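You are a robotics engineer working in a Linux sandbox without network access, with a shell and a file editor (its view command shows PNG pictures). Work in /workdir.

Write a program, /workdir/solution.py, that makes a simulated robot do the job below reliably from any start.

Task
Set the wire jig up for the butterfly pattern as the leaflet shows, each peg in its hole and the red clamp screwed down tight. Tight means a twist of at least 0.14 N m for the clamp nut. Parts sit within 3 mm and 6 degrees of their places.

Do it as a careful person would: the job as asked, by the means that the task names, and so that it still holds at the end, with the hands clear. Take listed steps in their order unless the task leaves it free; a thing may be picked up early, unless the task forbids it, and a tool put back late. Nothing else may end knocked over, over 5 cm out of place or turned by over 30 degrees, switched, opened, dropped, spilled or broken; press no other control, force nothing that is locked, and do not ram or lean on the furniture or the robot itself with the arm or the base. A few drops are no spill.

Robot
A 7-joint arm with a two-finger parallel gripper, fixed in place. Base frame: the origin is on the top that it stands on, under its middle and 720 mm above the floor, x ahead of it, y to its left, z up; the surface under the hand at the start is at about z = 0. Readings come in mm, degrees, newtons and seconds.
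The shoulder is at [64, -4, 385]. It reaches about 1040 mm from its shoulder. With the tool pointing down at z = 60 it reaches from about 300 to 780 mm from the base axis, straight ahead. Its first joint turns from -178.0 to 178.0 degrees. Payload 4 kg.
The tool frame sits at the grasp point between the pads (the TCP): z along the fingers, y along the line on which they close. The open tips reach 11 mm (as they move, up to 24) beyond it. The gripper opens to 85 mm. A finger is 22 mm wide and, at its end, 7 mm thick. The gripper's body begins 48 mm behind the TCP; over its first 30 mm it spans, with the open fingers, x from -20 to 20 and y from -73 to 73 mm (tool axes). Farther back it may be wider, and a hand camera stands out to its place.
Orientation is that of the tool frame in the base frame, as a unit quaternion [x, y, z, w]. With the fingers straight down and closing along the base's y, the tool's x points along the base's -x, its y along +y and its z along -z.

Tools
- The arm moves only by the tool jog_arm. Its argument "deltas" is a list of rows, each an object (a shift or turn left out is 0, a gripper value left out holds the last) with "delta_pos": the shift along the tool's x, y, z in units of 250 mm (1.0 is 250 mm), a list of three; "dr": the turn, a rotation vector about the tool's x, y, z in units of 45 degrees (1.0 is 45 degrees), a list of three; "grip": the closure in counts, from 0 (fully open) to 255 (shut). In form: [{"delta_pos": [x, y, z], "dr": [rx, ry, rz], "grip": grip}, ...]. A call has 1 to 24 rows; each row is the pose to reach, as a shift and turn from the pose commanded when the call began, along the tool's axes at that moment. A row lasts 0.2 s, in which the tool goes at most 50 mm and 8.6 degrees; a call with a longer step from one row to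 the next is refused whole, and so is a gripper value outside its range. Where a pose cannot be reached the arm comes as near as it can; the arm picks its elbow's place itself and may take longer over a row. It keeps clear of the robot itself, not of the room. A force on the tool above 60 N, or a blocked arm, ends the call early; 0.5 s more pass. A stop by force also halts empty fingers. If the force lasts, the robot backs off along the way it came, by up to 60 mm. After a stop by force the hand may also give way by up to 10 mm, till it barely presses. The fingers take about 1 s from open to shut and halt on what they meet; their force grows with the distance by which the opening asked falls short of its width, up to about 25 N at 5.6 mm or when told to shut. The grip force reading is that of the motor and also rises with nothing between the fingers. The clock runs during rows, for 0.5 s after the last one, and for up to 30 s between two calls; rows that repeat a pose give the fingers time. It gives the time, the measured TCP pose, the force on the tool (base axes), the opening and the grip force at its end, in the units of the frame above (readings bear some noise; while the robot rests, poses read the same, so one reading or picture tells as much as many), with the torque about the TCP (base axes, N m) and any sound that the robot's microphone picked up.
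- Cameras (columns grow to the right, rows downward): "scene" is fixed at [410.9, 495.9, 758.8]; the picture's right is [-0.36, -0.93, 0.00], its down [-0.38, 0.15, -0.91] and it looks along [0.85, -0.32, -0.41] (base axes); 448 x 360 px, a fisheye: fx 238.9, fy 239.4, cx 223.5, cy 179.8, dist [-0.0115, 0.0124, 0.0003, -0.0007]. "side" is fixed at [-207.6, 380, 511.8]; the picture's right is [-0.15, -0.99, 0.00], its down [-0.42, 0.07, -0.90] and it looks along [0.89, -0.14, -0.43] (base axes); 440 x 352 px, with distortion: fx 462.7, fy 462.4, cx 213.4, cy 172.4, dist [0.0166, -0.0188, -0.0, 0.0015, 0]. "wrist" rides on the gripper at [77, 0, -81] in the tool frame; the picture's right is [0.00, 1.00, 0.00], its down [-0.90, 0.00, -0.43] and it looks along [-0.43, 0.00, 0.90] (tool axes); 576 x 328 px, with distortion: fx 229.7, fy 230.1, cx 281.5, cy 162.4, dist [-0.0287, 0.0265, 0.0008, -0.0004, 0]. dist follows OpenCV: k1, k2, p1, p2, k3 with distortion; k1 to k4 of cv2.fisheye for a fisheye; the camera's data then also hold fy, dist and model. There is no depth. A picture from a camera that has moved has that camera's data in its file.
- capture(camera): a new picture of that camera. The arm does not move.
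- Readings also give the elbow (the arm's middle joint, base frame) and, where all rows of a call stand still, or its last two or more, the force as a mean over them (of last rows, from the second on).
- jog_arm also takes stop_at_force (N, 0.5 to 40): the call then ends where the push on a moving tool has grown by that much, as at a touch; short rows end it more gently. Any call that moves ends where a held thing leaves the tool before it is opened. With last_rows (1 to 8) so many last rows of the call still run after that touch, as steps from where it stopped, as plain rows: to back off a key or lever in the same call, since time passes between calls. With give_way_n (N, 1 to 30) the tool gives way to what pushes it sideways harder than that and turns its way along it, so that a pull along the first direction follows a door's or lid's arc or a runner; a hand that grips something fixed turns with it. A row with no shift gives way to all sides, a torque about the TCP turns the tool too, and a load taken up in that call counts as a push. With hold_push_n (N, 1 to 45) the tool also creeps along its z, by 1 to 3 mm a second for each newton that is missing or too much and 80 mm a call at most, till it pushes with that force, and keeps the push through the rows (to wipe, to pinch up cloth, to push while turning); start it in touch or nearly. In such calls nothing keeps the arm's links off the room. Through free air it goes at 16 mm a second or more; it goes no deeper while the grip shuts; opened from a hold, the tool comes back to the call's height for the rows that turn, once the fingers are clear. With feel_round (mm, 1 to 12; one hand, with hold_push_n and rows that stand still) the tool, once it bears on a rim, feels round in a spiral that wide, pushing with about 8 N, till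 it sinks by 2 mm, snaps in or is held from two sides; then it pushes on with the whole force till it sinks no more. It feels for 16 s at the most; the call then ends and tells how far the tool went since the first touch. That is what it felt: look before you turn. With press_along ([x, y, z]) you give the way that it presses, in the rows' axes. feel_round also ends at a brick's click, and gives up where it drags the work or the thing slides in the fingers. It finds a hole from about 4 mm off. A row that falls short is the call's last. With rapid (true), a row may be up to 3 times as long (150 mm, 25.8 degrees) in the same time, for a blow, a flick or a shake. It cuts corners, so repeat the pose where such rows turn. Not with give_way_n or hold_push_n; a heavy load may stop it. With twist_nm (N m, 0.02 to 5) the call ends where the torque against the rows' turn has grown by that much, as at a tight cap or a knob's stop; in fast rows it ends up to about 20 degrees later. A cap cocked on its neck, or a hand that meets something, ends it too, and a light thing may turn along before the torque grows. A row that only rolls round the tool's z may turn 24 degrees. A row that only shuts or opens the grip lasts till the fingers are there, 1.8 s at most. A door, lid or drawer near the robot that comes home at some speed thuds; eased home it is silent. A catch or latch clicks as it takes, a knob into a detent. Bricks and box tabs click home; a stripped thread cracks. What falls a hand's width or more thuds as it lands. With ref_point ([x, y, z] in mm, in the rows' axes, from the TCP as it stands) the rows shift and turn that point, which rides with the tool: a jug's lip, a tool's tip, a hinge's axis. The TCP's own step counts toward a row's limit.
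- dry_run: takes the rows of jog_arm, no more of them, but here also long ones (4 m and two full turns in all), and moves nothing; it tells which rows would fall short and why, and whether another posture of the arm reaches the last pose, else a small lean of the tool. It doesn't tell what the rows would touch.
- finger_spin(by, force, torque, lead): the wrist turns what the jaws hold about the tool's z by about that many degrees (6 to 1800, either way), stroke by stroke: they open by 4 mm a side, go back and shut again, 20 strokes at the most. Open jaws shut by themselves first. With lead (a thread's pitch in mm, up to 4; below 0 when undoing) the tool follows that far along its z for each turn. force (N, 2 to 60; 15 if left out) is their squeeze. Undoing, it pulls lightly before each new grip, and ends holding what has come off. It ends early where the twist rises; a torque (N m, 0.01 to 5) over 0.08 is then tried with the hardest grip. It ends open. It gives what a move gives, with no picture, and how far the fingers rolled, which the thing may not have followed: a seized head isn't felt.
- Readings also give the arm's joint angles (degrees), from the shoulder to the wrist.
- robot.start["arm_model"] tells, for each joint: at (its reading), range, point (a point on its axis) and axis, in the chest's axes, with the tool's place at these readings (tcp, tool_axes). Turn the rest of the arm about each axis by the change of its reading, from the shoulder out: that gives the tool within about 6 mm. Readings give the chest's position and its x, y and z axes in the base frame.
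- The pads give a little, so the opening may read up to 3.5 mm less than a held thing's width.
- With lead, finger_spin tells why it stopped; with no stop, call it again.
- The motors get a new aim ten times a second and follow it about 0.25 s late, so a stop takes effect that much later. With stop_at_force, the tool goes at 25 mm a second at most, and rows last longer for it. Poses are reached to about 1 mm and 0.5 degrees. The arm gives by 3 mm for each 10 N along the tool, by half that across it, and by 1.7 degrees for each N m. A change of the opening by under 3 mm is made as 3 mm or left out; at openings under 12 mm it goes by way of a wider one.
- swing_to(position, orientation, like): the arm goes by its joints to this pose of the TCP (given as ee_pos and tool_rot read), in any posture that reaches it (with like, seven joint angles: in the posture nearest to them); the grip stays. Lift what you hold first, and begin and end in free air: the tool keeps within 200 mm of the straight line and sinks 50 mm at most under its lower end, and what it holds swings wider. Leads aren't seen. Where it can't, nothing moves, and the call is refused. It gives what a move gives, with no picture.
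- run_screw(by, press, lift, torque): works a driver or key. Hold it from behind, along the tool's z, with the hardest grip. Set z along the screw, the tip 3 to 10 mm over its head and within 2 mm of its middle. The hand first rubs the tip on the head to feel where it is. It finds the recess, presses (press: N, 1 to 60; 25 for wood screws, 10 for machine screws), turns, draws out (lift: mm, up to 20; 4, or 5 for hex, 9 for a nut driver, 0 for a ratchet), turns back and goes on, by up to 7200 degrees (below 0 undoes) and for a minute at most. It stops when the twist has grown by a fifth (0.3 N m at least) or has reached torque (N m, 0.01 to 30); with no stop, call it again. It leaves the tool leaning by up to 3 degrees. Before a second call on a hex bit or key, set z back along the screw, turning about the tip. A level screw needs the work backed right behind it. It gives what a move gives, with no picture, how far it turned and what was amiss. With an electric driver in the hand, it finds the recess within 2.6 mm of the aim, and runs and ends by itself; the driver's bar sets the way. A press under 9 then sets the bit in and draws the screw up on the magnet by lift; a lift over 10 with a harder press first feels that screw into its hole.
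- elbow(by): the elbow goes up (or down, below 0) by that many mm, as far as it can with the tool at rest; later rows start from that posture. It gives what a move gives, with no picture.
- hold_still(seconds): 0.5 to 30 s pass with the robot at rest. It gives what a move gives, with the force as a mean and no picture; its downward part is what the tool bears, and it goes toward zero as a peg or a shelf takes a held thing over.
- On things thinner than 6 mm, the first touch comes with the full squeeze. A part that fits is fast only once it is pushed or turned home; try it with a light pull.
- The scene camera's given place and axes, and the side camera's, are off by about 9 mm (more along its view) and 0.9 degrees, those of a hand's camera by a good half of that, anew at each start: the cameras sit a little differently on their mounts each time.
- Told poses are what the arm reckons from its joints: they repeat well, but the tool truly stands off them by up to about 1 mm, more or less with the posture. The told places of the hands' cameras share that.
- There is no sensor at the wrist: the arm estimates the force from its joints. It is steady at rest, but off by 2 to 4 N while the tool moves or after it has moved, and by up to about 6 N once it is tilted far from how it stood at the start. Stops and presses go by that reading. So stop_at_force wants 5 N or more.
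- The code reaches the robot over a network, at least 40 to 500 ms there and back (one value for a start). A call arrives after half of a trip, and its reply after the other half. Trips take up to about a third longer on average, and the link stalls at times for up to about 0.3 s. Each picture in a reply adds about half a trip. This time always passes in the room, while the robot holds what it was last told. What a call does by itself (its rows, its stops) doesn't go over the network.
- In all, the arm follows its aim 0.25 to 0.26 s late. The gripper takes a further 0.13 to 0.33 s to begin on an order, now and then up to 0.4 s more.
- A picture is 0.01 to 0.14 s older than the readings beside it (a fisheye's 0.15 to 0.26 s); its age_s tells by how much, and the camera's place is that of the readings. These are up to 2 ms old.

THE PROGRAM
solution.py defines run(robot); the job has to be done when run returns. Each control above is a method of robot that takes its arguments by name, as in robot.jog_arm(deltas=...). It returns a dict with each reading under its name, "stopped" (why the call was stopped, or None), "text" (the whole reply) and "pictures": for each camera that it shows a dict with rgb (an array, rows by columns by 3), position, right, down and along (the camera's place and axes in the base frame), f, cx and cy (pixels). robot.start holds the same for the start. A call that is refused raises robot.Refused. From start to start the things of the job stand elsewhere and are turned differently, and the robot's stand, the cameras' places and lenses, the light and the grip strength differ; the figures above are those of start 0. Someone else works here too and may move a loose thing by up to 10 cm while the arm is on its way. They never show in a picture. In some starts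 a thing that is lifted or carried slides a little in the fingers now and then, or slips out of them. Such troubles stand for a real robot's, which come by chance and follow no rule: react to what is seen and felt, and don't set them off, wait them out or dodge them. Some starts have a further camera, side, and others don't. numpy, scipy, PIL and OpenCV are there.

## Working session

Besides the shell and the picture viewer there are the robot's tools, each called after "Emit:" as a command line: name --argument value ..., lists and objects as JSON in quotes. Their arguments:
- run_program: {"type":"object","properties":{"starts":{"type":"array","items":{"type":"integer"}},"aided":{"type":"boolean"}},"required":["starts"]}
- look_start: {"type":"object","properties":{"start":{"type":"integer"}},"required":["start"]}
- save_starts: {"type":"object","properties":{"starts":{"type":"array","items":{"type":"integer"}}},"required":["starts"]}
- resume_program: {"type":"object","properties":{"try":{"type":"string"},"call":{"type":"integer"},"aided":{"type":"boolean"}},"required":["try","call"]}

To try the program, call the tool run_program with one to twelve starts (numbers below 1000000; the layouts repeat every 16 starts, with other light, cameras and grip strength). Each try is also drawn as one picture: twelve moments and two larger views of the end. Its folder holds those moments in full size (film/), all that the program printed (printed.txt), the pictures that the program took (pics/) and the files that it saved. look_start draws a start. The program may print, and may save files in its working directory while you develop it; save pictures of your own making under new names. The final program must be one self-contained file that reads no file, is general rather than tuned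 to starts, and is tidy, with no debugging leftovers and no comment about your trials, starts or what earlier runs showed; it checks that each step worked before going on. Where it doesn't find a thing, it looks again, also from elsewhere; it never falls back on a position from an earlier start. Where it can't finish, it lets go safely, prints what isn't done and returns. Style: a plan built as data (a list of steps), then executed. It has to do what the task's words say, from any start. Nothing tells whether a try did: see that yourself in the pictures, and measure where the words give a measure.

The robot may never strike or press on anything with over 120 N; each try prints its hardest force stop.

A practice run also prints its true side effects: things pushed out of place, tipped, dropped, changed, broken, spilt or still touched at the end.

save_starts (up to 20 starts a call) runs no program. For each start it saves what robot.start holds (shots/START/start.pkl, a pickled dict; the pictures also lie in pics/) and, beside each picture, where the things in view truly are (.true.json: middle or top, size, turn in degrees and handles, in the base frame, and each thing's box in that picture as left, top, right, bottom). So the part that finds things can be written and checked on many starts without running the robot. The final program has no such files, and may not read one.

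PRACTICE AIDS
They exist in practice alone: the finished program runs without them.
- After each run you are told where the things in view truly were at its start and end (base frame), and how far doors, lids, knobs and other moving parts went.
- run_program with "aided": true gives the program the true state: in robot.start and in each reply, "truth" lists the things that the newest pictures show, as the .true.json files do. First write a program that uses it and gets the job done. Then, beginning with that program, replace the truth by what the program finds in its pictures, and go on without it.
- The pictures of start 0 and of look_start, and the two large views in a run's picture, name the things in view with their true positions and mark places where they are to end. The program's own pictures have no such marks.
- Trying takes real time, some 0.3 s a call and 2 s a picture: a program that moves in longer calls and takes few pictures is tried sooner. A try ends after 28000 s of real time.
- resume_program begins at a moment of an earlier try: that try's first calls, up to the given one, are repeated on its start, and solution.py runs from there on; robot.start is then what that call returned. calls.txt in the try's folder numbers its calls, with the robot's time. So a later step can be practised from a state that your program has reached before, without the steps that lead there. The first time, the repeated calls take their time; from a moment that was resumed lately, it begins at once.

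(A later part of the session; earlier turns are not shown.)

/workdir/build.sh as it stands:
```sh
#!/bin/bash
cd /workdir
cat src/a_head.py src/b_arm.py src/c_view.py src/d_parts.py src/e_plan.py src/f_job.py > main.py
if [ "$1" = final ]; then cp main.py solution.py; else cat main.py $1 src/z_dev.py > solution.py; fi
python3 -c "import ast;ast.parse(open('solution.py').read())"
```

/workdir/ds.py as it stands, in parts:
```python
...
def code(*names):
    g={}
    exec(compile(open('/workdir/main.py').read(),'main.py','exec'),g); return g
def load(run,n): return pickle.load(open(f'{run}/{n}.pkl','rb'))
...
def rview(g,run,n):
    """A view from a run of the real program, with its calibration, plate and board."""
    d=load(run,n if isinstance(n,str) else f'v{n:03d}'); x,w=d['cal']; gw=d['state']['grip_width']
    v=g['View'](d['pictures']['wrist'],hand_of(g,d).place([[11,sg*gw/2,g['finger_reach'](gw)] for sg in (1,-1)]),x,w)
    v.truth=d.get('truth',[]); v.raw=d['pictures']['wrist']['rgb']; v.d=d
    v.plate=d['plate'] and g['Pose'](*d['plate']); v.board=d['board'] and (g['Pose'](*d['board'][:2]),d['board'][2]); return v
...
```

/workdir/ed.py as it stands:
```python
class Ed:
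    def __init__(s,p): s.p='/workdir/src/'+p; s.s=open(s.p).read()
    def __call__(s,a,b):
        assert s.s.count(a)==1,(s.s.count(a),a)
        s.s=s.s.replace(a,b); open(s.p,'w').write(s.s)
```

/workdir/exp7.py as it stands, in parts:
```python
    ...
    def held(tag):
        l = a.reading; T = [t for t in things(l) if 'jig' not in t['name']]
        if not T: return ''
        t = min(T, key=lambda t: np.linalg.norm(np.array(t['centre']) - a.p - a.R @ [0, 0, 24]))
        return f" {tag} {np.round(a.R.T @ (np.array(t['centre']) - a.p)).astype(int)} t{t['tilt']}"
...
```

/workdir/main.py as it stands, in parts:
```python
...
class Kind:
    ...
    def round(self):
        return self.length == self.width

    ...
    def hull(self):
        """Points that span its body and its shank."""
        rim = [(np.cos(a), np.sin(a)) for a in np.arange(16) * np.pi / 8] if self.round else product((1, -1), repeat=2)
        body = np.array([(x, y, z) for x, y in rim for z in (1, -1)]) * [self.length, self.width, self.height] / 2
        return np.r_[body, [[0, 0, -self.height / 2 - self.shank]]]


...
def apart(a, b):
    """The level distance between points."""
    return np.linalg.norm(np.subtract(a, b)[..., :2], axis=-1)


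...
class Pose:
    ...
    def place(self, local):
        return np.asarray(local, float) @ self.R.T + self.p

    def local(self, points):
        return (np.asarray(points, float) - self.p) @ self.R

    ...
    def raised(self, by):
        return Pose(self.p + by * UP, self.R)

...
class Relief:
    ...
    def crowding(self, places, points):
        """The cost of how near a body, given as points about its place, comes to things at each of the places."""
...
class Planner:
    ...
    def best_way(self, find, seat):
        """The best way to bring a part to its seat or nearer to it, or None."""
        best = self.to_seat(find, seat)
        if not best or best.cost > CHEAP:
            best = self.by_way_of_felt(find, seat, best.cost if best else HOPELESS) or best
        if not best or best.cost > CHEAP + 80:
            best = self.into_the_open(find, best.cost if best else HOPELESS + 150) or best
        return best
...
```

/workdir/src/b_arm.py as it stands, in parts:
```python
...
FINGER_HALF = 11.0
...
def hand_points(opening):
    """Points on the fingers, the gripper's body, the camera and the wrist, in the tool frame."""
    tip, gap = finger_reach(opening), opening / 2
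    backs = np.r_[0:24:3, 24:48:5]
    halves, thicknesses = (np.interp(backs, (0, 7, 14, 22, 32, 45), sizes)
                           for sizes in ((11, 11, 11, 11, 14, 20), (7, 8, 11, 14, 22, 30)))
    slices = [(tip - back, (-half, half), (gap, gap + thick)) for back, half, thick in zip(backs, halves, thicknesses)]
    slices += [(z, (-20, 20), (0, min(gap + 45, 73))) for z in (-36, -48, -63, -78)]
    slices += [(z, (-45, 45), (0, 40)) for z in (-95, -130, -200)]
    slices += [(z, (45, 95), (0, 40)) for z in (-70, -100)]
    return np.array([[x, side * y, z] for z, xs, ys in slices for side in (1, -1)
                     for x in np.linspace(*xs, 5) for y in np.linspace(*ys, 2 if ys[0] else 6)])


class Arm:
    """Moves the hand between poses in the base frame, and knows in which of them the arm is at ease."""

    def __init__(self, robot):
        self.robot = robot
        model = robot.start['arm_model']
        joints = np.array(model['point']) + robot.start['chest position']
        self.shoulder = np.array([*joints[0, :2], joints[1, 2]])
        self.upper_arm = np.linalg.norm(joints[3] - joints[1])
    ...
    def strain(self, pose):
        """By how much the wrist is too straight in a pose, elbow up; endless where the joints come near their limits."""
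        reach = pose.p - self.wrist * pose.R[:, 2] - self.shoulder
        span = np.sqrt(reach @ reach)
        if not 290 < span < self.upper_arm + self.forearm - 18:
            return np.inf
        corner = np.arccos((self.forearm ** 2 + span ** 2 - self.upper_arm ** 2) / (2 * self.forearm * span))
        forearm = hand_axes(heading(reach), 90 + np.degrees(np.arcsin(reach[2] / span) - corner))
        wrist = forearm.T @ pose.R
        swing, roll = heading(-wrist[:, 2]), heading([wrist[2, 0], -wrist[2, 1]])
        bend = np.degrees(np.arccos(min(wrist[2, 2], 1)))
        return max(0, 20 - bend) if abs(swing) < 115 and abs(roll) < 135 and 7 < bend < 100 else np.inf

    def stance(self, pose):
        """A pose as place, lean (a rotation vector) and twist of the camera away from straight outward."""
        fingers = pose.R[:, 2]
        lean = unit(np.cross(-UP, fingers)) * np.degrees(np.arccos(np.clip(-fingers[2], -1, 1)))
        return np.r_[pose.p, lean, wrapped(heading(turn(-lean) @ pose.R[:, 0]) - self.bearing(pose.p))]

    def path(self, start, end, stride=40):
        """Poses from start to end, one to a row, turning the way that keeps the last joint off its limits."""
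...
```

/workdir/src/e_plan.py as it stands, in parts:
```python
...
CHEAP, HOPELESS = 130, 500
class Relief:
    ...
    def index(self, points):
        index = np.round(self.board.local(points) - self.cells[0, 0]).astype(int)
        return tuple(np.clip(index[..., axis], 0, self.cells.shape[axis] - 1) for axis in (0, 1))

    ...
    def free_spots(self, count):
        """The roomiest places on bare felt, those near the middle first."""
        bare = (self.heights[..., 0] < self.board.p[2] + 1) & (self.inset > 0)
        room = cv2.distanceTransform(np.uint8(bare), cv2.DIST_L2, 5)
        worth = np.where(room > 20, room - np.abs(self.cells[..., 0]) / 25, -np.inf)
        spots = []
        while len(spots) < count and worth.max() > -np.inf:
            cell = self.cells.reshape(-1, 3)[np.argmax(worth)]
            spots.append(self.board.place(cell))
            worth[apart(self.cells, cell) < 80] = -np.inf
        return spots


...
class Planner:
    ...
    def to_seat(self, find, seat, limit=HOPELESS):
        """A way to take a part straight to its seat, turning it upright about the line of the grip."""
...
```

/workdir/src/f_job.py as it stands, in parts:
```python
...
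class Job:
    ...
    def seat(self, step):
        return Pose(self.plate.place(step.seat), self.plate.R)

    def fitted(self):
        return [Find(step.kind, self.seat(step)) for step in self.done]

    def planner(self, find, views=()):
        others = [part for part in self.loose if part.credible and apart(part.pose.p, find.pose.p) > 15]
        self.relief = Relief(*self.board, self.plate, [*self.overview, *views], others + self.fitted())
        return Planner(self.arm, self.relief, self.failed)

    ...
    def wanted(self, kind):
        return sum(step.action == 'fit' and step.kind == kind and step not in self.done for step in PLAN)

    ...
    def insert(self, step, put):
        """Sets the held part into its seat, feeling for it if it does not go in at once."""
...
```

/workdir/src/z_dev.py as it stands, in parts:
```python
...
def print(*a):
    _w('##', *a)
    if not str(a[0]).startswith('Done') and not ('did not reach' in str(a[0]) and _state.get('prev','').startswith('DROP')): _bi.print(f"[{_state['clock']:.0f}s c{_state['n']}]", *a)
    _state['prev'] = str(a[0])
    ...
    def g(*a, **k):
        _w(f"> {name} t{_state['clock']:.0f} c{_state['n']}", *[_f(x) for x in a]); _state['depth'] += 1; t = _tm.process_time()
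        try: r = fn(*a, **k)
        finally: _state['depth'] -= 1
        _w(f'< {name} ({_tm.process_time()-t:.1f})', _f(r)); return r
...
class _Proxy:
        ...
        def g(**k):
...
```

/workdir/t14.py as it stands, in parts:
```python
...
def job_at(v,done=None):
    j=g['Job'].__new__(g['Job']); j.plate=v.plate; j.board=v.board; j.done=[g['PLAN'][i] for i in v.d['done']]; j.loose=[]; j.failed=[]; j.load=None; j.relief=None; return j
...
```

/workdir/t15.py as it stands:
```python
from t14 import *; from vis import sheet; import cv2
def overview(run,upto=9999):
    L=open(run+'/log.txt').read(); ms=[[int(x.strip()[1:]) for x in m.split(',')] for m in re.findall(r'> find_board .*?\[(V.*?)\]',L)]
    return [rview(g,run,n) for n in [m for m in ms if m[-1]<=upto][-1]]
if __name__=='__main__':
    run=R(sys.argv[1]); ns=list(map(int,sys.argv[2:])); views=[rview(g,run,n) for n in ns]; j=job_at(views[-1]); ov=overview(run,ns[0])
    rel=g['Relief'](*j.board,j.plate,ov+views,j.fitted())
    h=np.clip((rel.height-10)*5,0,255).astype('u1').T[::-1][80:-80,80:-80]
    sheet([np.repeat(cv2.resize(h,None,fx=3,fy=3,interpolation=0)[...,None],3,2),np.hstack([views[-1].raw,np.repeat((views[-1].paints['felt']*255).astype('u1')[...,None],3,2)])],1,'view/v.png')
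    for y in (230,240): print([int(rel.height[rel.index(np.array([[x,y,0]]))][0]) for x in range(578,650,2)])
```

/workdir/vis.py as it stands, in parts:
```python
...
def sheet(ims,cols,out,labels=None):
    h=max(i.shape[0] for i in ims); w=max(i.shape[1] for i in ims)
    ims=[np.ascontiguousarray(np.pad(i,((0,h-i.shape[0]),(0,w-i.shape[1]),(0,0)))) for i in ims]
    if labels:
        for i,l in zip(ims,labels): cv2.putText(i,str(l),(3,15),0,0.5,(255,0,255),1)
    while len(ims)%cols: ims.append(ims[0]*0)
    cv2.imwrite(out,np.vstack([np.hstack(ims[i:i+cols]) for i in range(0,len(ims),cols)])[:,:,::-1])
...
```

```bash
cd /workdir && cat > t20.py <<'E'
# planner coverage on made-up strays
from t15 import *; import time
Pose,Find,UP,AHEAD,turn=g['Pose'],g['Find'],g['UP'],g['AHEAD'],g['turn']
def setup(tag):
    run=R(tag); ov=overview(run,40); v=rview(g,run,sorted(int(f[-7:-4]) for f in glob.glob(run+'/v*.pkl'))[16]); j=job_at(v); j.overview=ov
    st=int(run.split('start')[1])
    class Rb: start=pickle.load(open(f'shots/{st}/start.pkl','rb'))
    j.arm=g['Arm'](Rb); j.racks=[]
    for o in ov:
        for t in o.truth:
            if t['name'] in K or t['name']=='wire clamp':
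                k=K.get(t['name'],K['clamp']); p=np.array(t['centre'])+[0,0,k.shank/2]
                if all(np.linalg.norm(p-f.pose.p)>5 for f in j.racks): j.racks.append(Find(k,Pose(p,np.eye(3)),1))
    return j
def make(j,rng,where):
    i=int(rng.integers(0,14)); step=g['PLAN'][i]; k=step.kind; j.done=g['PLAN'][:i]; left=[]
    for kk in g['KINDS']:
        same=sorted([f for f in j.racks if f.kind==kk],key=lambda f:j.plate.local(f.pose.p)[0]); left+=same[:j.wanted(kk)-(kk==k)]
    j.loose=left
    for _ in range(200):
        r=rng.random(); lying=r<(0.85 if k.shank else 0.2); side=rng.choice([-1,1])
        h=rng.uniform(0,360) if rng.random()<0.6 else rng.choice([0,180])+rng.normal()*3
        Rr=turn(h*UP)@turn((90 if lying else 180*bool(k.shank))*AHEAD); ext=k.hull@Rr.T
        if where=='wall':
            y=rng.uniform(-40,95); a,b=sorted([side*100.3,side*149.7]); x=a-ext[:,0].min() if rng.random()<0.5 else b-ext[:,0].max(); z=-16
        elif where=='channel': x,y,z=side*rng.uniform(100,150),rng.uniform(-60,125),-16
        elif where=='rack': x,y,z=side*rng.uniform(155,245),rng.uniform(-40,118),-2
        elif where=='plate': x,y,z=rng.uniform(-95,95),rng.uniform(-65,93),0
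        elif where=='felt': x,y,z=rng.uniform(-280,280),rng.uniform(-140,130),-16
        elif where=='table': x,y,z=rng.uniform(-280,330),rng.uniform(165,260),-40
        f=Find(k,Pose(j.plate.place([x,y,z]),Rr),1); f.pose=f.pose.raised(f.drop)
        pts=j.plate.local(f.pose.place(np.concatenate([k.hull*s for s in (1,.7,.3)]+[k.hull*[1,1,0]])))
        if z==-16 and (np.any((abs(pts[:,0])<100)&(abs(pts[:,1]-14)<84)) or np.any((abs(abs(pts[:,0])-200)<50)&(abs(pts[:,1]-39)<84))): continue
        if any(g['apart'](j.plate.place(pts),o.pose.p).min()<o.kind.length/2 for o in left+j.fitted()) or g['apart'](pts[:,:2],(0,81)).min()<12: continue
        return f,step
    return make(j,rng,where)
if __name__=='__main__':
    j=setup(sys.argv[1]); rng=np.random.default_rng(int(sys.argv[4]) if len(sys.argv)>4 else 0)
    for where in sys.argv[2].split(','):
        for _ in range(int(sys.argv[3])):
            f,step=make(j,rng,where); t=time.time(); w=j.planner(f).best_way(f,j.seat(step)); t=time.time()-t
            s=f"{where} {f.kind.name[:7]} {j.plate.local(f.pose.p)[:2].round().astype(int).tolist()} ax{(f.pose.R[:,2].round(1)+0).tolist()} {t:.0f}s "
            if w: gr=w.grasp; s+=f"{'D' if w.direct else 'felt' if gr.square else 'ANY'} c{w.cost:.0f} g{gr.cost:.0f} l{gr.lean} sp{gr.span:.0f}+{gr.opening-gr.span:.0f} x{gr.held.p[0]:.0f} st{j.arm.strain(gr.hand):.0f}"+('' if w.direct else f" to{j.plate.local(w.put.place(gr.held.p))[:2].round().astype(int).tolist()}")
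            print(s+('' if w else 'NONE'),flush=True)
E
(timeout 550 python3 t20.py 020_start18 wall 16 > /tmp/a.txt 2>&1 & timeout 550 python3 t20.py 020_start16 wall,plate 9 > /tmp/b.txt 2>&1; wait); cat /tmp/a.txt /tmp/b.txt
```

```text
wall small p [143, 70] ax[0.1, -1.0, 0.0] 2s ANY c190 g38 l0 sp32+14 x8 st0 to[132, -102]
wall small p [110, 70] ax[-0.4, -0.9, 0.0] 1s ANY c189 g37 l0 sp32+14 x-6 st0 to[132, -102]
wall medium  [110, 33] ax[0.0, 1.0, 0.0] 2s felt c158 g47 l0 sp32+14 x-6 st0 to[132, -102]
wall medium  [-120, 47] ax[-0.9, 0.5, 0.0] 2s felt c147 g32 l0 sp18+14 x6 st5 to[132, -102]
wall large p [-115, 48] ax[0.0, 1.0, 0.0] 5s ANY c192 g39 l-5 sp32+14 x0 st0 to[132, -102]
wall small p [-106, 26] ax[0.0, 1.0, 0.0] 2s ANY c196 g43 l-5 sp32+14 x8 st0 to[132, -102]
wall small p [106, 40] ax[0.0, 0.0, -1.0] 3s felt c179 g28 l0 sp12+14 x-8 st0 to[132, -102]
wall medium  [-116, -29] ax[-0.7, 0.7, 0.0] 3s ANY c196 g42 l-10 sp29+14 x0 st0 to[132, -102]
wall clamp [-125, 5] ax[0.0, 0.0, 1.0] 0s D c26 g19 l-6 sp18+14 x3 st0
wall clamp [134, -13] ax[-0.9, 0.5, 0.0] 2s ANY c185 g33 l0 sp47+14 x0 st0 to[145, -96]
wall small p [143, 19] ax[0.0, -1.0, 0.0] 2s ANY c200 g45 l10 sp32+14 x9 st0 to[132, -102]
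wall medium  [-110, 22] ax[0.0, -1.0, 0.0] 3s ANY c195 g42 l-5 sp32+14 x6 st0 to[132, -102]
wall clamp n [-111, 59] ax[0.0, 0.0, 1.0] 1s D c17 g15 l-2 sp22+14 x4 st0
wall clamp [125, -38] ax[-0.1, 1.0, 0.0] 2s ANY c182 g30 l0 sp22+14 x0 st0 to[145, -96]
wall clamp [117, 85] ax[0.0, 0.0, 1.0] 0s D c56 g47 l0 sp48+14 x0 st0
wall medium  [110, 43] ax[0.0, 1.0, 0.0] 2s felt c157 g46 l0 sp32+14 x-6 st0 to[132, -102]
wall small p [143, 70] ax[0.1, -1.0, 0.0] 2s ANY c196 g45 l0 sp32+14 x8 st0 to[131, -103]
wall small p [110, 70] ax[-0.4, -0.9, 0.0] 2s ANY c187 g36 l0 sp32+14 x-6 st0 to[131, -103]
wall medium  [110, 33] ax[0.0, 1.0, 0.0] 2s felt c158 g46 l0 sp32+14 x-6 st0 to[131, -103]
wall medium  [-120, 47] ax[-0.9, 0.5, 0.0] 2s felt c146 g32 l0 sp18+14 x6 st3 to[131, -103]
wall large p [-115, 48] ax[0.0, 1.0, 0.0] 3s felt c160 g49 l-5 sp32+14 x2 st0 to[131, -103]
wall small p [-106, 26] ax[0.0, 1.0, 0.0] 2s ANY c202 g49 l-5 sp32+14 x8 st0 to[131, -103]
wall small p [106, 40] ax[0.0, 0.0, -1.0] 3s felt c178 g27 l0 sp12+14 x-8 st0 to[131, -103]
wall medium  [-116, -29] ax[-0.7, 0.7, 0.0] 3s ANY c189 g36 l-5 sp29+14 x0 st0 to[131, -103]
wall clamp [-125, 5] ax[0.0, 0.0, 1.0] 0s D c18 g12 l-4 sp18+14 x0 st0
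plate clamp [-57, 84] ax[-0.9, 0.5, 0.0] 2s ANY c186 g35 l0 sp12+14 x-2 st0 to[146, -96]
plate small p [-16, 51] ax[-1.0, -0.2, 0.0] 1s ANY c194 g44 l0 sp16+14 x8 st0 to[131, -103]
plate small p [81, 88] ax[-1.0, 0.1, 0.0] 2s felt c156 g5 l0 sp12+14 x0 st0 to[131, -103]
plate clamp n [-67, 89] ax[0.0, 1.0, 0.0] 3s felt c115 g8 l0 sp22+14 x0 st0 to[226, -97]
plate medium  [57, 81] ax[1.0, -0.1, 0.0] 2s felt c138 g15 l0 sp18+14 x-8 st0 to[131, -103]
plate clamp n [-87, 51] ax[0.0, 0.0, 1.0] 1s D c1 g0 l0 sp22+14 x0 st0
plate medium  [59, 24] ax[-0.3, 0.9, 0.0] 0s D c73 g43 l30 sp18+14 x2 st0
plate medium  [87, -7] ax[0.0, -1.0, 0.0] 3s felt c138 g18 l5 sp18+14 x-6 st0 to[131, -103]
plate large p [78, -58] ax[0.0, 1.0, 0.0] 4s felt c127 g12 l0 sp28+14 x0 st0 to[131, -103]
```

```bash
cd /workdir && python3 - <<'E'
from ed import Ed
e=Ed('e_plan.py')
e("(np.abs(x) < FINGER_HALF - 1.5) & (z < tip - 1)","(np.abs(x) < FINGER_HALF - 1) & (z < tip - 0.5)")
e("places, costs = places[hold > 0.35], costs[hold > 0.35]","places, costs = places[hold > 0.3], costs[hold > 0.3]")
e("np.linspace(-0.45, 0.45, 10)","np.linspace(-0.475, 0.475, 20)")
e("[grasp.lean]), limit - 150)","[grasp.lean]), limit - ROUNDABOUT)")
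e("way.cost + 150,","way.cost + ROUNDABOUT,")
e("best.cost > CHEAP + 80","best.cost > ROUNDABOUT")
e("HOPELESS + 150","HOPELESS + ROUNDABOUT")
e("CHEAP, HOPELESS = 130, 500","CHEAP, ROUNDABOUT, HOPELESS = 130, 250, 500     # costs of ways")
E
./build.sh; cat > /tmp/q.py <<'E'
import sys; sys.path.insert(0,'/workdir')
from t20 import *
for tag in ('020_start18','020_start16'):
  j=setup(tag)
  for i in (0,1,3,5,6,7,8,9,10,11):
    step=g['PLAN'][i]; k=step.kind; j.done=g['PLAN'][:i]; j.loose=[f for f in j.racks if not f.kind.shank]; out=[]
    pl=j.planner(Find(k,Pose([0,0,0],np.eye(3))))
    for spot in pl.relief.free_spots(3):
        row=[]
        for d in range(-90,270,45):
            f=Find(k,Pose(spot,turn((d+90)*UP)@turn(90*AHEAD))); f.pose=f.pose.raised(f.drop)
            w=pl.to_seat(f,j.seat(step)); row.append((round(w.cost),round(w.grasp.cost),w.grasp.lean,d) if w else (999,))
        out.append(min(row))
    print(tag[-2:],k.name[:5],step.seat[:2],out,flush=True)
  print([j.plate.local(s)[:2].round().tolist() for s in pl.relief.free_spots(3)])
E
python3 /tmp/q.py
```

```text
18 large (60, -30) [(999,), (999,), (999,)]
18 large (-60, -30) [(999,), (999,), (999,)]
18 mediu (0, 30) [(999,), (355, 51, 30, 135), (999,)]
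18 mediu (-40, 50) [(999,), (66, 37, 30, 135), (999,)]
18 small (80, 10) [(999,), (436, 52, 30, 135), (999,)]
18 small (40, 10) [(999,), (434, 52, 30, 135), (999,)]
18 small (20, -50) [(999,), (999,), (999,)]
18 small (-20, -50) [(999,), (999,), (999,)]
18 small (-40, 10) [(999,), (433, 52, 30, 135), (999,)]
18 small (-80, 10) [(999,), (432, 52, 30, 135), (999,)]
[[-139.0, -98.0], [132.0, -102.0], [-0.0, -112.0]]
16 large (60, -30) [(999,), (69, 47, 45, 90), (999,)]
16 large (-60, -30) [(999,), (60, 34, 35, 135), (999,)]
16 mediu (0, 30) [(999,), (74, 43, 35, 135), (999,)]
16 mediu (-40, 50) [(999,), (66, 37, 30, 135), (999,)]
16 small (80, 10) [(91, 52, -40, 0), (91, 69, 50, 90), (90, 52, -40, 0)]
16 small (40, 10) [(999,), (90, 55, 35, 135), (999,)]
16 small (20, -50) [(999,), (97, 69, 50, 90), (999,)]
16 small (-20, -50) [(999,), (83, 69, 50, 90), (999,)]
16 small (-40, 10) [(999,), (85, 69, 50, 90), (999,)]
16 small (-80, 10) [(999,), (83, 69, 50, 90), (999,)]
[[-140.0, -99.0], [131.0, -103.0], [0.0, -112.0]]
```

```bash
cd /workdir && cat > /tmp/q.py <<'E'
import sys; sys.path.insert(0,'/workdir')
from t20 import *
ha=g['hand_axes']
def table(j,pl,mid,span,title,floor):
    print(title)
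    for lean in (-45,-40,-35,-30,-20,30,40,50,55,60,70):
        row=''
        for facing in range(0,360,15):
            Rr=ha(facing,lean); tip=g['finger_reach'](span); p=mid-(tip-7)*Rr[:,2]; p[2]=max(p[2],floor+1.5-tip*Rr[2,2]+11*abs(Rr[2,0]))
            s=j.arm.strain(Pose(p,Rr)); c=pl.relief.crowding(p[None],g['hand_points'](span+10)@Rr.T)[0]
            row+= '-' if s==np.inf and c>100 else '.' if s==np.inf else 'x' if c>100 else 'o'
        print(f'{lean:4}',row)
for tag in ('020_start18',):
  j=setup(tag)
  for i in (0,8):
    step=g['PLAN'][i]; k=step.kind; j.done=g['PLAN'][:i]; j.loose=[f for f in j.racks if not f.kind.shank]
    pl=j.planner(Find(k,Pose([0,0,0],np.eye(3))))
    table(j,pl,j.seat(step).p,k.width,str(step),j.plate.p[2])
  for spot in pl.relief.free_spots(3)[1:]: table(j,pl,spot+6*UP,12,str(spot),spot[2])
print(j.arm.shoulder,j.arm.upper_arm,j.arm.forearm,j.arm.wrist, pickle.load(open('shots/1/start.pkl','rb'))['arm_model']['range'])
E
python3 /tmp/q.py; ls runs/020_start16/film | head -30
```

```text
fit the large peg at (60, -30)
 -45 .....oooooo.....-xxxxoo.
 -40 ....ooooooo.....oxoxoooo
 -35 o.ooooooooo.....oooooooo
 -30 oooooooooooo....oooooooo
 -20 ooooooooooooo..ooooooooo
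  30 ........................
  40 ........................
  50 ....-----...............
  55 ....-----...............
  60 ...-------..............
  70 ...-------.........-.-..
fit the small peg at (20, -50)
 -45 ....oxxxxxo....--xxxxxxx
 -40 oooooooxooo....--xxxxxxo
 -35 ooooooooooo.....-xxxxooo
 -30 ooooooooooo.....xxoxxooo
 -20 oooooooooooo....oooooooo
  30 ........................
  40 .....-.-..-.............
  50 ...---------....---....-
  55 ...-----------------.-.-
  60 ...-------------------.-
  70 ------------------------
[615.16 106.92  24.45]
 -45 .----xxxxxx-----xxxxx---
 -40 .....ooxxxo..---xxxxxx--
 -35 ....ooooxoo..--xxxxxxx--
 -30 ...oooooooo...-xxxxxxxx.
 -20 oooooooooooo..xxxxxxxxxo
  30 ...-xxxx--........oooo..
  40 ..---------.............
  50 ..---------.............
  55 .-----------............
  60 .-----------.......---..
  70 ------------------------
[483.14  97.23  24.45]
 -45 ooxxxxxxxx-..---xxxxxxxx
 -40 ooooxxxxoo...---xxxxxxxx
 -35 ooooxxxooo...---xxxxxxxx
 -30 oooooooooo...---xxxxxxxx
 -20 ooooooooooo...--xxxxxxxo
  30 ..---------.............
  40 .-----------............
  50 .-----------............
  55 .-----------............
  60 -------------...-.-.....
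  70 ------------------------
[ 60.    0.  384.8] 420.85573537733814 314.39276391163975 309.50003231017604 [[-175.0, 175.0], [-126.0, 126.0], [-175.0, 175.0], [2.0, 145.0], [-175.0, 175.0], [-117.0, 117.0], [-175.0, 175.0]]
00_0s.png
01_39s.png
02_101s.png
03_134s.png
04_226s.png
05_341s.png
06_499s.png
07_717s.png
08_985s.png
09_1151s.png
10_1359s.png
11_1517s.png
```

```bash
cd /workdir && python3 - <<'E'
import pickle,glob,cv2,numpy as np
from ds import *; from vis import sheet
g=code(); ims=[]; from scipy.spatial.transform import Rotation
for f in sorted(glob.glob('shots/*/start.pkl')):
    s=pickle.load(open(f,'rb'))
    if 'side' not in s['pictures']: continue
    p=s['pictures']['side']; cam=g['told_camera'](p); hand=g['Pose'](s['ee_pos'],Rotation.from_quat(s['tool_rot']).as_matrix())
    def px(P): q=cam.local(P); return q[...,:2]/q[...,2:]*[p['f'],p['fy']]+[p['cx'],p['cy']]
    c=px(hand.place([30,0,-70]))
    if not(40<c[0]<400 and 40<c[1]<310): continue
    z=3; im=cv2.resize(cv2.getRectSubPix(p['rgb'],(130,130),tuple(map(float,c))),None,fx=z,fy=z,interpolation=cv2.INTER_CUBIC)
    pts=g['hand_points'](85); pts=pts[(pts[:,0]>44)&(pts[:,2]>-101)&(pts[:,2]!=-95)]
    for q in px(hand.place(pts)): cv2.circle(im,tuple(int(v) for v in (q-c+65)*z),1,(255,0,0),-1)
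    ims.append(im)
print(len(ims)); sheet(ims[:9],3,'view/v.png')
E
```

```text
19
```

View /workdir/view/v.png

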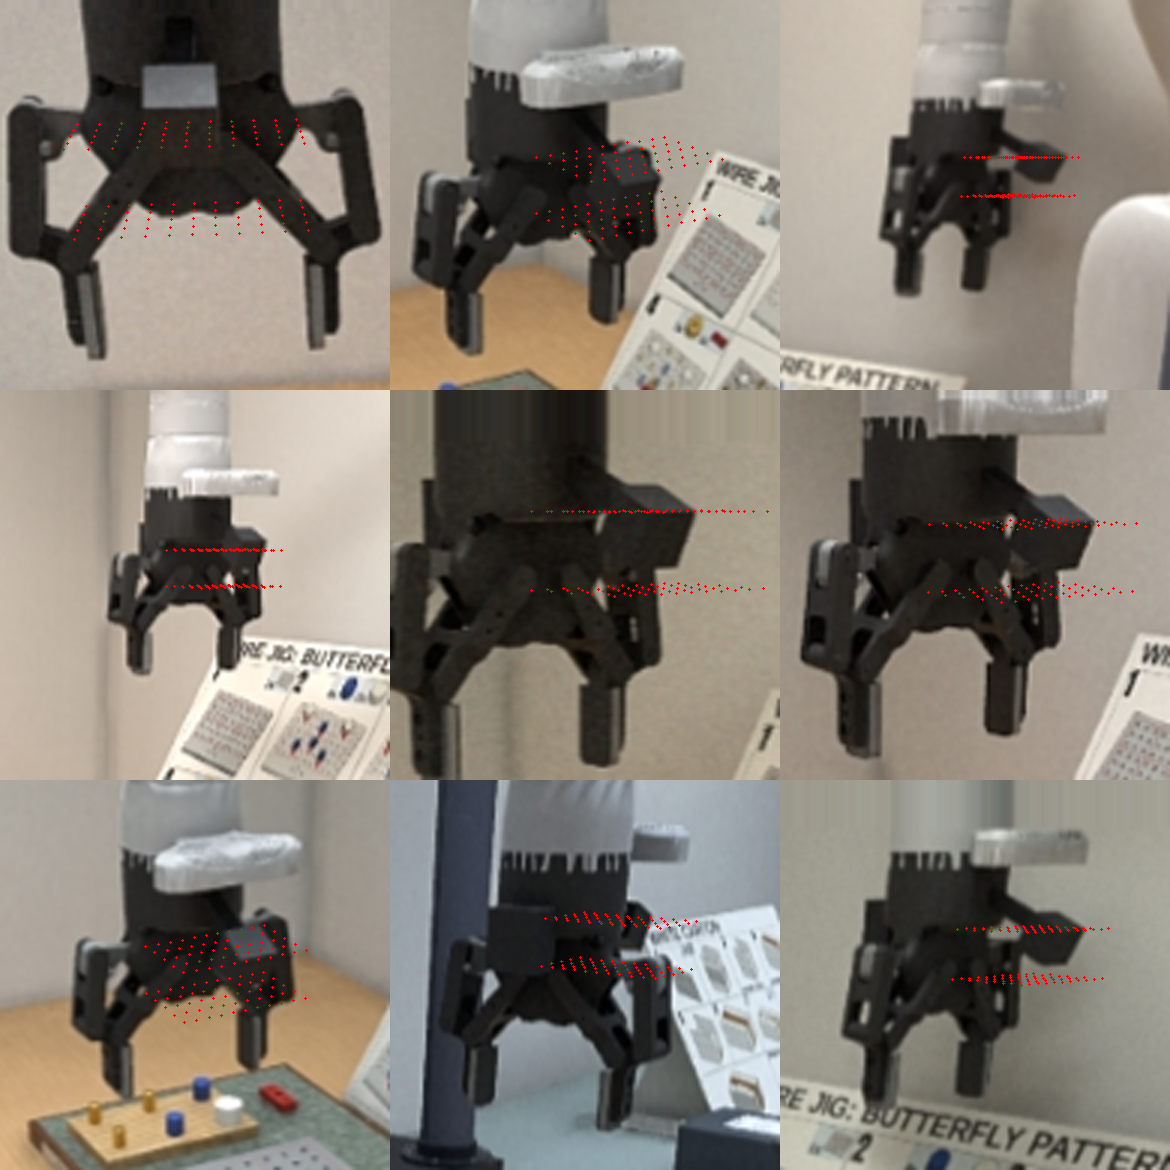

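```bash
cd /workdir && python3 - <<'E'
import glob,json,re
seen={}
for d in sorted(glob.glob('shots/*'),key=lambda s:int(s.split('/')[1])):
    n=int(d.split('/')[1]); T={}
    for f in glob.glob(d+'/**/*.true.json',recursive=True):
        x=json.load(open(f)); x=x if isinstance(x,list) else x.get('things',x)
        for t in x:
            if isinstance(t,dict): T[t['name']]=t
    b=T.get('wire jig project board'); p=T.get('wire jig plate')
    if n<32: print(n,b and (b['centre'],b['yaw']),p and p['centre'],[T[k]['centre'] for k in ('wire clamp','clamp nut') if k in T])
E
```

```text
0 ([534.0, 153.0, 19.0], 180.0) [534.0, 173.0, 43.0] [[734.0, 68.0, 34.0], [334.0, 68.0, 34.0]]
1 None [484.0, 173.0, 43.0] [[684.0, 68.0, 34.0], [284.0, 68.0, 34.0]]
2 ([484.0, 203.0, 19.0], 180.0) None [[684.0, 118.0, 34.0], [284.0, 118.0, 34.0]]
3 ([484.0, 253.0, 19.0], 180.0) [484.0, 273.0, 43.0] [[684.0, 168.0, 34.0], [284.0, 168.0, 34.0]]
4 ([534.0, 153.0, 19.0], 180.0) [534.0, 173.0, 43.0] [[734.0, 68.0, 34.0], [334.0, 68.0, 34.0]]
5 None [534.0, 223.0, 43.0] [[734.0, 118.0, 34.0], [334.0, 118.0, 34.0]]
6 None [534.0, 173.0, 43.0] [[734.0, 68.0, 34.0], [334.0, 68.0, 34.0]]
7 ([534.0, 103.0, 19.0], 180.0) [534.0, 123.0, 43.0] [[734.0, 18.0, 34.0], [334.0, 18.0, 34.0]]
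8 None None [[734.0, 68.0, 34.0], [334.0, 68.0, 34.0]]
9 ([534.0, 153.0, 19.0], 180.0) [534.0, 173.0, 43.0] [[734.0, 68.0, 34.0], [334.0, 68.0, 34.0]]
10 None None [[734.0, 68.0, 34.0], [334.0, 68.0, 34.0]]
11 None None [[734.0, 68.0, 34.0], [334.0, 68.0, 34.0]]
12 ([534.0, 153.0, 19.0], 180.0) [534.0, 173.0, 43.0] [[734.0, 68.0, 34.0], [334.0, 68.0, 34.0]]
13 ([534.0, 153.0, 19.0], 180.0) [534.0, 173.0, 43.0] [[734.0, 68.0, 34.0], [334.0, 68.0, 34.0]]
14 ([534.0, 153.0, 19.0], 180.0) [534.0, 173.0, 43.0] [[734.0, 68.0, 34.0], [334.0, 68.0, 34.0]]
15 ([534.0, 153.0, 19.0], 180.0) [534.0, 173.0, 43.0] [[734.0, 68.0, 34.0], [334.0, 68.0, 34.0]]
16 ([534.0, 153.0, 19.0], 180.0) [534.0, 173.0, 43.0] [[734.0, 68.0, 34.0], [334.0, 68.0, 34.0]]
17 ([484.0, 153.0, 19.0], 180.0) [484.0, 173.0, 43.0] [[684.0, 68.0, 34.0], [284.0, 68.0, 34.0]]
18 None [484.0, 223.0, 43.0] [[684.0, 118.0, 34.0], [284.0, 118.0, 34.0]]
19 ([484.0, 253.0, 19.0], 180.0) [484.0, 273.0, 43.0] [[684.0, 168.0, 34.0], [284.0, 168.0, 34.0]]
20 None [534.0, 173.0, 43.0] [[734.0, 68.0, 34.0], [334.0, 68.0, 34.0]]
21 None [534.0, 223.0, 43.0] [[734.0, 118.0, 34.0], [334.0, 118.0, 34.0]]
22 ([534.0, 153.0, 19.0], 180.0) [534.0, 173.0, 43.0] [[734.0, 68.0, 34.0], [334.0, 68.0, 34.0]]
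23 ([534.0, 103.0, 19.0], 180.0) [534.0, 123.0, 43.0] [[734.0, 18.0, 34.0], [334.0, 18.0, 34.0]]
24 None [534.0, 173.0, 43.0] [[734.0, 68.0, 34.0], [334.0, 68.0, 34.0]]
25 ([534.0, 153.0, 19.0], 180.0) [534.0, 173.0, 43.0] [[734.0, 68.0, 34.0], [334.0, 68.0, 34.0]]
26 None None [[734.0, 68.0, 34.0], [334.0, 68.0, 34.0]]
27 ([534.0, 153.0, 19.0], 180.0) [534.0, 173.0, 43.0] [[734.0, 68.0, 34.0], [334.0, 68.0, 34.0]]
28 ([534.0, 153.0, 19.0], 180.0) [534.0, 173.0, 43.0] [[734.0, 68.0, 34.0], [334.0, 68.0, 34.0]]
29 ([534.0, 153.0, 19.0], 180.0) [534.0, 173.0, 43.0] [[734.0, 68.0, 34.0], [334.0, 68.0, 34.0]]
31 ([534.0, 153.0, 19.0], 180.0) [534.0, 173.0, 43.0] [[734.0, 68.0, 34.0], [334.0, 68.0, 34.0]]
```

```bash
cd /workdir && python3 - <<'E'
from ed import Ed
e=Ed('b_arm.py')
s=e.s; a=s.index("    slices += [(z, (-20, 20)"); b=s.index("class Arm")
e(s[a:b],'''    slices += [(z, (-20, 20), (0, min(gap + 45, 73))) for z in (-36, -48, -63, -78)]
    slices += [(z, (-40, 40), (0, 36)) for z in (-85, -110, -200)]
    slices += [(z, xs, (0, 14)) for z, xs in ((-75, (-65, -35)), (-76, (66, 89)), (-98, (45, 99)))]
    slices += [(-140, (40, 70), (0, 45))]
    return np.array([[x, side * y, z] for z, xs, ys in slices for side in (1, -1)
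                     for x in np.linspace(*xs, 5) for y in np.linspace(*ys, 2 if ys[0] else ys[1] // 12 + 2)])


''')
e("min(gap + 45, 73)","min(opening // 2 + 45, 73)")
s=e.s; a=s.index("        return max(0, 20 - bend)"); b=s.index("    def stance")
e(s[a:b],'''        if abs(swing) > 135 or abs(roll) > 155 or not 7 < bend < 108:
            return np.inf
        return max(0, 20 - bend, bend - 100) + max(0, abs(swing) - 115, abs(roll) - 135) / 3

''')
e('''By how much the wrist is too straight in a pose, elbow up; endless where the joints come near their limits.''','''How far the wrist is from ease in a pose, with the elbow up; endless where a joint comes near its limit.''')
e=Ed('e_plan.py')
e('''        """The roomiest places on bare felt, those near the middle first."""''','''        """Roomy places on bare felt. Those far from the base come first, since the hand can lean most there."""''')
e("room - np.abs(self.cells[..., 0]) / 25, -np.inf)","room + apart(self.board.place(self.cells), 0) / 12, -np.inf)")
E
./build.sh; cat > /tmp/q.py <<'E'
import sys; sys.path.insert(0,'/workdir')
from t20 import *
for tag in sys.argv[1:]:
  j=setup(tag)
  for i in (0,1,2,3,4,5,6,7,8,9,10,11):
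    step=g['PLAN'][i]; k=step.kind; j.done=g['PLAN'][:i]; j.loose=[]; out=[]
    for kk in g['KINDS']: j.loose+=sorted([f for f in j.racks if f.kind==kk],key=lambda f:j.plate.local(f.pose.p)[0])[:j.wanted(kk)-(kk==k)]
    pl=j.planner(Find(k,Pose([0,0,0],np.eye(3))))
    for spot in pl.relief.free_spots(3):
        row=[]
        for d in range(-90,270,45):
            f=Find(k,Pose(spot,turn((d+90)*UP)@turn(90*AHEAD))); f.pose=f.pose.raised(f.drop)
            w=pl.to_seat(f,j.seat(step)); row.append((round(w.cost),round(w.grasp.cost),w.grasp.lean,d) if w else (999,))
        out.append(min(row))
    print(tag[-2:],k.name[:5],step.seat[:2],out,flush=True)
  print([j.plate.local(s)[:2].round().tolist() for s in pl.relief.free_spots(3)])
E
(python3 /tmp/q.py 020_start17 020_start16 > /tmp/a.txt 2>&1 & python3 /tmp/q.py 020_start18 020_start19 > /tmp/b.txt 2>&1; wait); cat /tmp/a.txt /tmp/b.txt
```

```text
17 large (60, -30) [(69, 42, 35, 90), (60, 34, 35, 135), (82, 56, 35, 180)]
17 large (-60, -30) [(64, 32, 30, 135), (53, 37, 40, 135), (72, 40, 30, 180)]
17 mediu (40, 50) [(67, 37, 30, 135), (66, 36, 30, 135), (74, 44, 30, 180)]
17 mediu (0, 30) [(76, 44, 30, 135), (70, 57, 50, 135), (87, 55, 30, 180)]
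17 mediu (0, -10) [(71, 44, 30, 135), (69, 43, 35, 135), (82, 55, 30, 180)]
17 mediu (-40, 50) [(66, 37, 30, 135), (66, 36, 30, 135), (74, 44, 30, 180)]
17 small (80, 10) [(94, 70, 40, 90), (83, 58, 40, 135), (92, 68, 40, 135)]
17 small (40, 10) [(95, 70, 40, 90), (84, 58, 40, 135), (93, 68, 40, 135)]
17 small (20, -50) [(92, 78, 50, 90), (85, 70, 50, 135), (95, 80, 50, 135)]
17 small (-20, -50) [(91, 76, 45, 90), (78, 62, 45, 135), (91, 75, 45, 135)]
17 small (-40, 10) [(93, 76, 45, 90), (79, 62, 45, 135), (92, 75, 45, 135)]
17 small (-80, 10) [(90, 50, -30, 45), (78, 58, 40, 135), (88, 68, 40, 135)]
[[131.0, -103.0], [255.0, -112.0], [123.0, 109.0]]
16 large (60, -30) [(69, 47, 45, 90), (62, 40, 45, 135), (88, 61, 35, 225)]
16 large (-60, -30) [(58, 34, 35, 135), (54, 40, 45, 135), (62, 38, 35, 180)]
16 mediu (40, 50) [(67, 37, 30, 135), (67, 36, 30, 135), (76, 47, 35, 180)]
16 mediu (0, 30) [(74, 43, 35, 135), (67, 49, 50, 135), (78, 47, 35, 180)]
16 mediu (0, -10) [(69, 43, 35, 135), (66, 49, 50, 135), (73, 47, 35, 180)]
16 mediu (-40, 50) [(66, 37, 30, 135), (64, 49, 50, 135), (75, 47, 35, 180)]
16 small (80, 10) [(91, 69, 50, 90), (83, 62, 50, 135), (95, 74, 50, 135)]
16 small (40, 10) [(90, 55, 35, 135), (84, 58, 40, 135), (91, 82, 60, 135)]
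16 small (20, -50) [(90, 69, 50, 90), (83, 62, 50, 135), (90, 78, 55, 135)]
16 small (-20, -50) [(83, 69, 50, 90), (76, 62, 50, 135), (87, 74, 50, 135)]
16 small (-40, 10) [(85, 69, 50, 90), (78, 62, 50, 135), (89, 74, 50, 135)]
16 small (-80, 10) [(83, 55, 35, 135), (76, 62, 50, 135), (87, 74, 50, 135)]
[[131.0, -103.0], [255.0, -110.0], [123.0, 109.0]]
18 large (60, -30) [(68, 42, 35, 135), (61, 35, 35, 135), (65, 38, 35, 180)]
18 large (-60, -30) [(65, 49, 40, 90), (54, 38, 40, 135), (63, 38, 35, 180)]
18 mediu (40, 50) [(67, 37, 30, 135), (66, 37, 30, 135), (68, 39, 30, 180)]
18 mediu (0, 30) [(76, 44, 30, 135), (69, 52, 50, 135), (77, 46, 30, 180)]
18 mediu (0, -10) [(72, 44, 30, 135), (66, 52, 50, 135), (73, 46, 30, 180)]
18 mediu (-40, 50) [(66, 37, 30, 135), (65, 37, 30, 135), (67, 39, 30, 180)]
18 small (80, 10) [(95, 70, 40, 90), (84, 59, 40, 135), (86, 66, 50, 135)]
18 small (40, 10) [(94, 70, 40, 90), (83, 59, 40, 135), (85, 74, 60, 135)]
18 small (20, -50) [(89, 76, 50, 90), (79, 65, 50, 135), (80, 66, 50, 135)]
18 small (-20, -50) [(91, 76, 50, 90), (79, 63, 45, 135), (82, 66, 50, 135)]
18 small (-40, 10) [(92, 76, 50, 90), (80, 63, 45, 135), (83, 66, 50, 135)]
18 small (-80, 10) [(89, 70, 40, 90), (78, 59, 40, 135), (80, 66, 50, 135)]
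[[132.0, -102.0], [255.0, -115.0], [124.0, 110.0]]
19 large (60, -30) [(63, 36, 35, 135), (62, 35, 35, 135), (59, 32, 35, 180)]
19 large (-60, -30) [(61, 36, 35, 135), (55, 41, 45, 135), (57, 32, 35, 180)]
19 mediu (40, 50) [(73, 45, 35, 135), (71, 51, 50, 135), (69, 41, 35, 180)]
19 mediu (0, 30) [(74, 45, 35, 135), (73, 51, 50, 135), (70, 41, 35, 180)]
19 mediu (0, -10) [(70, 45, 35, 135), (67, 51, 50, 135), (66, 41, 35, 180)]
19 mediu (-40, 50) [(66, 38, 30, 135), (66, 38, 30, 135), (62, 34, 30, 180)]
19 small (80, 10) [(92, 66, -50, 90), (84, 64, 50, 135), (86, 71, 60, 135)]
19 small (40, 10) [(94, 73, 50, 90), (84, 64, 50, 135), (80, 71, 60, 135)]
19 small (20, -50) [(95, 84, 55, 90), (86, 64, 50, 135), (81, 70, 55, 135)]
19 small (-20, -50) [(89, 73, 50, 90), (80, 64, 50, 135), (80, 71, 60, 135)]
19 small (-40, 10) [(90, 57, 35, 135), (81, 64, 50, 135), (81, 71, 60, 135)]
19 small (-80, 10) [(83, 57, 35, 135), (78, 64, 50, 135), (79, 53, 35, 180)]
[[131.0, -103.0], [255.0, -113.0], [124.0, 110.0]]
```

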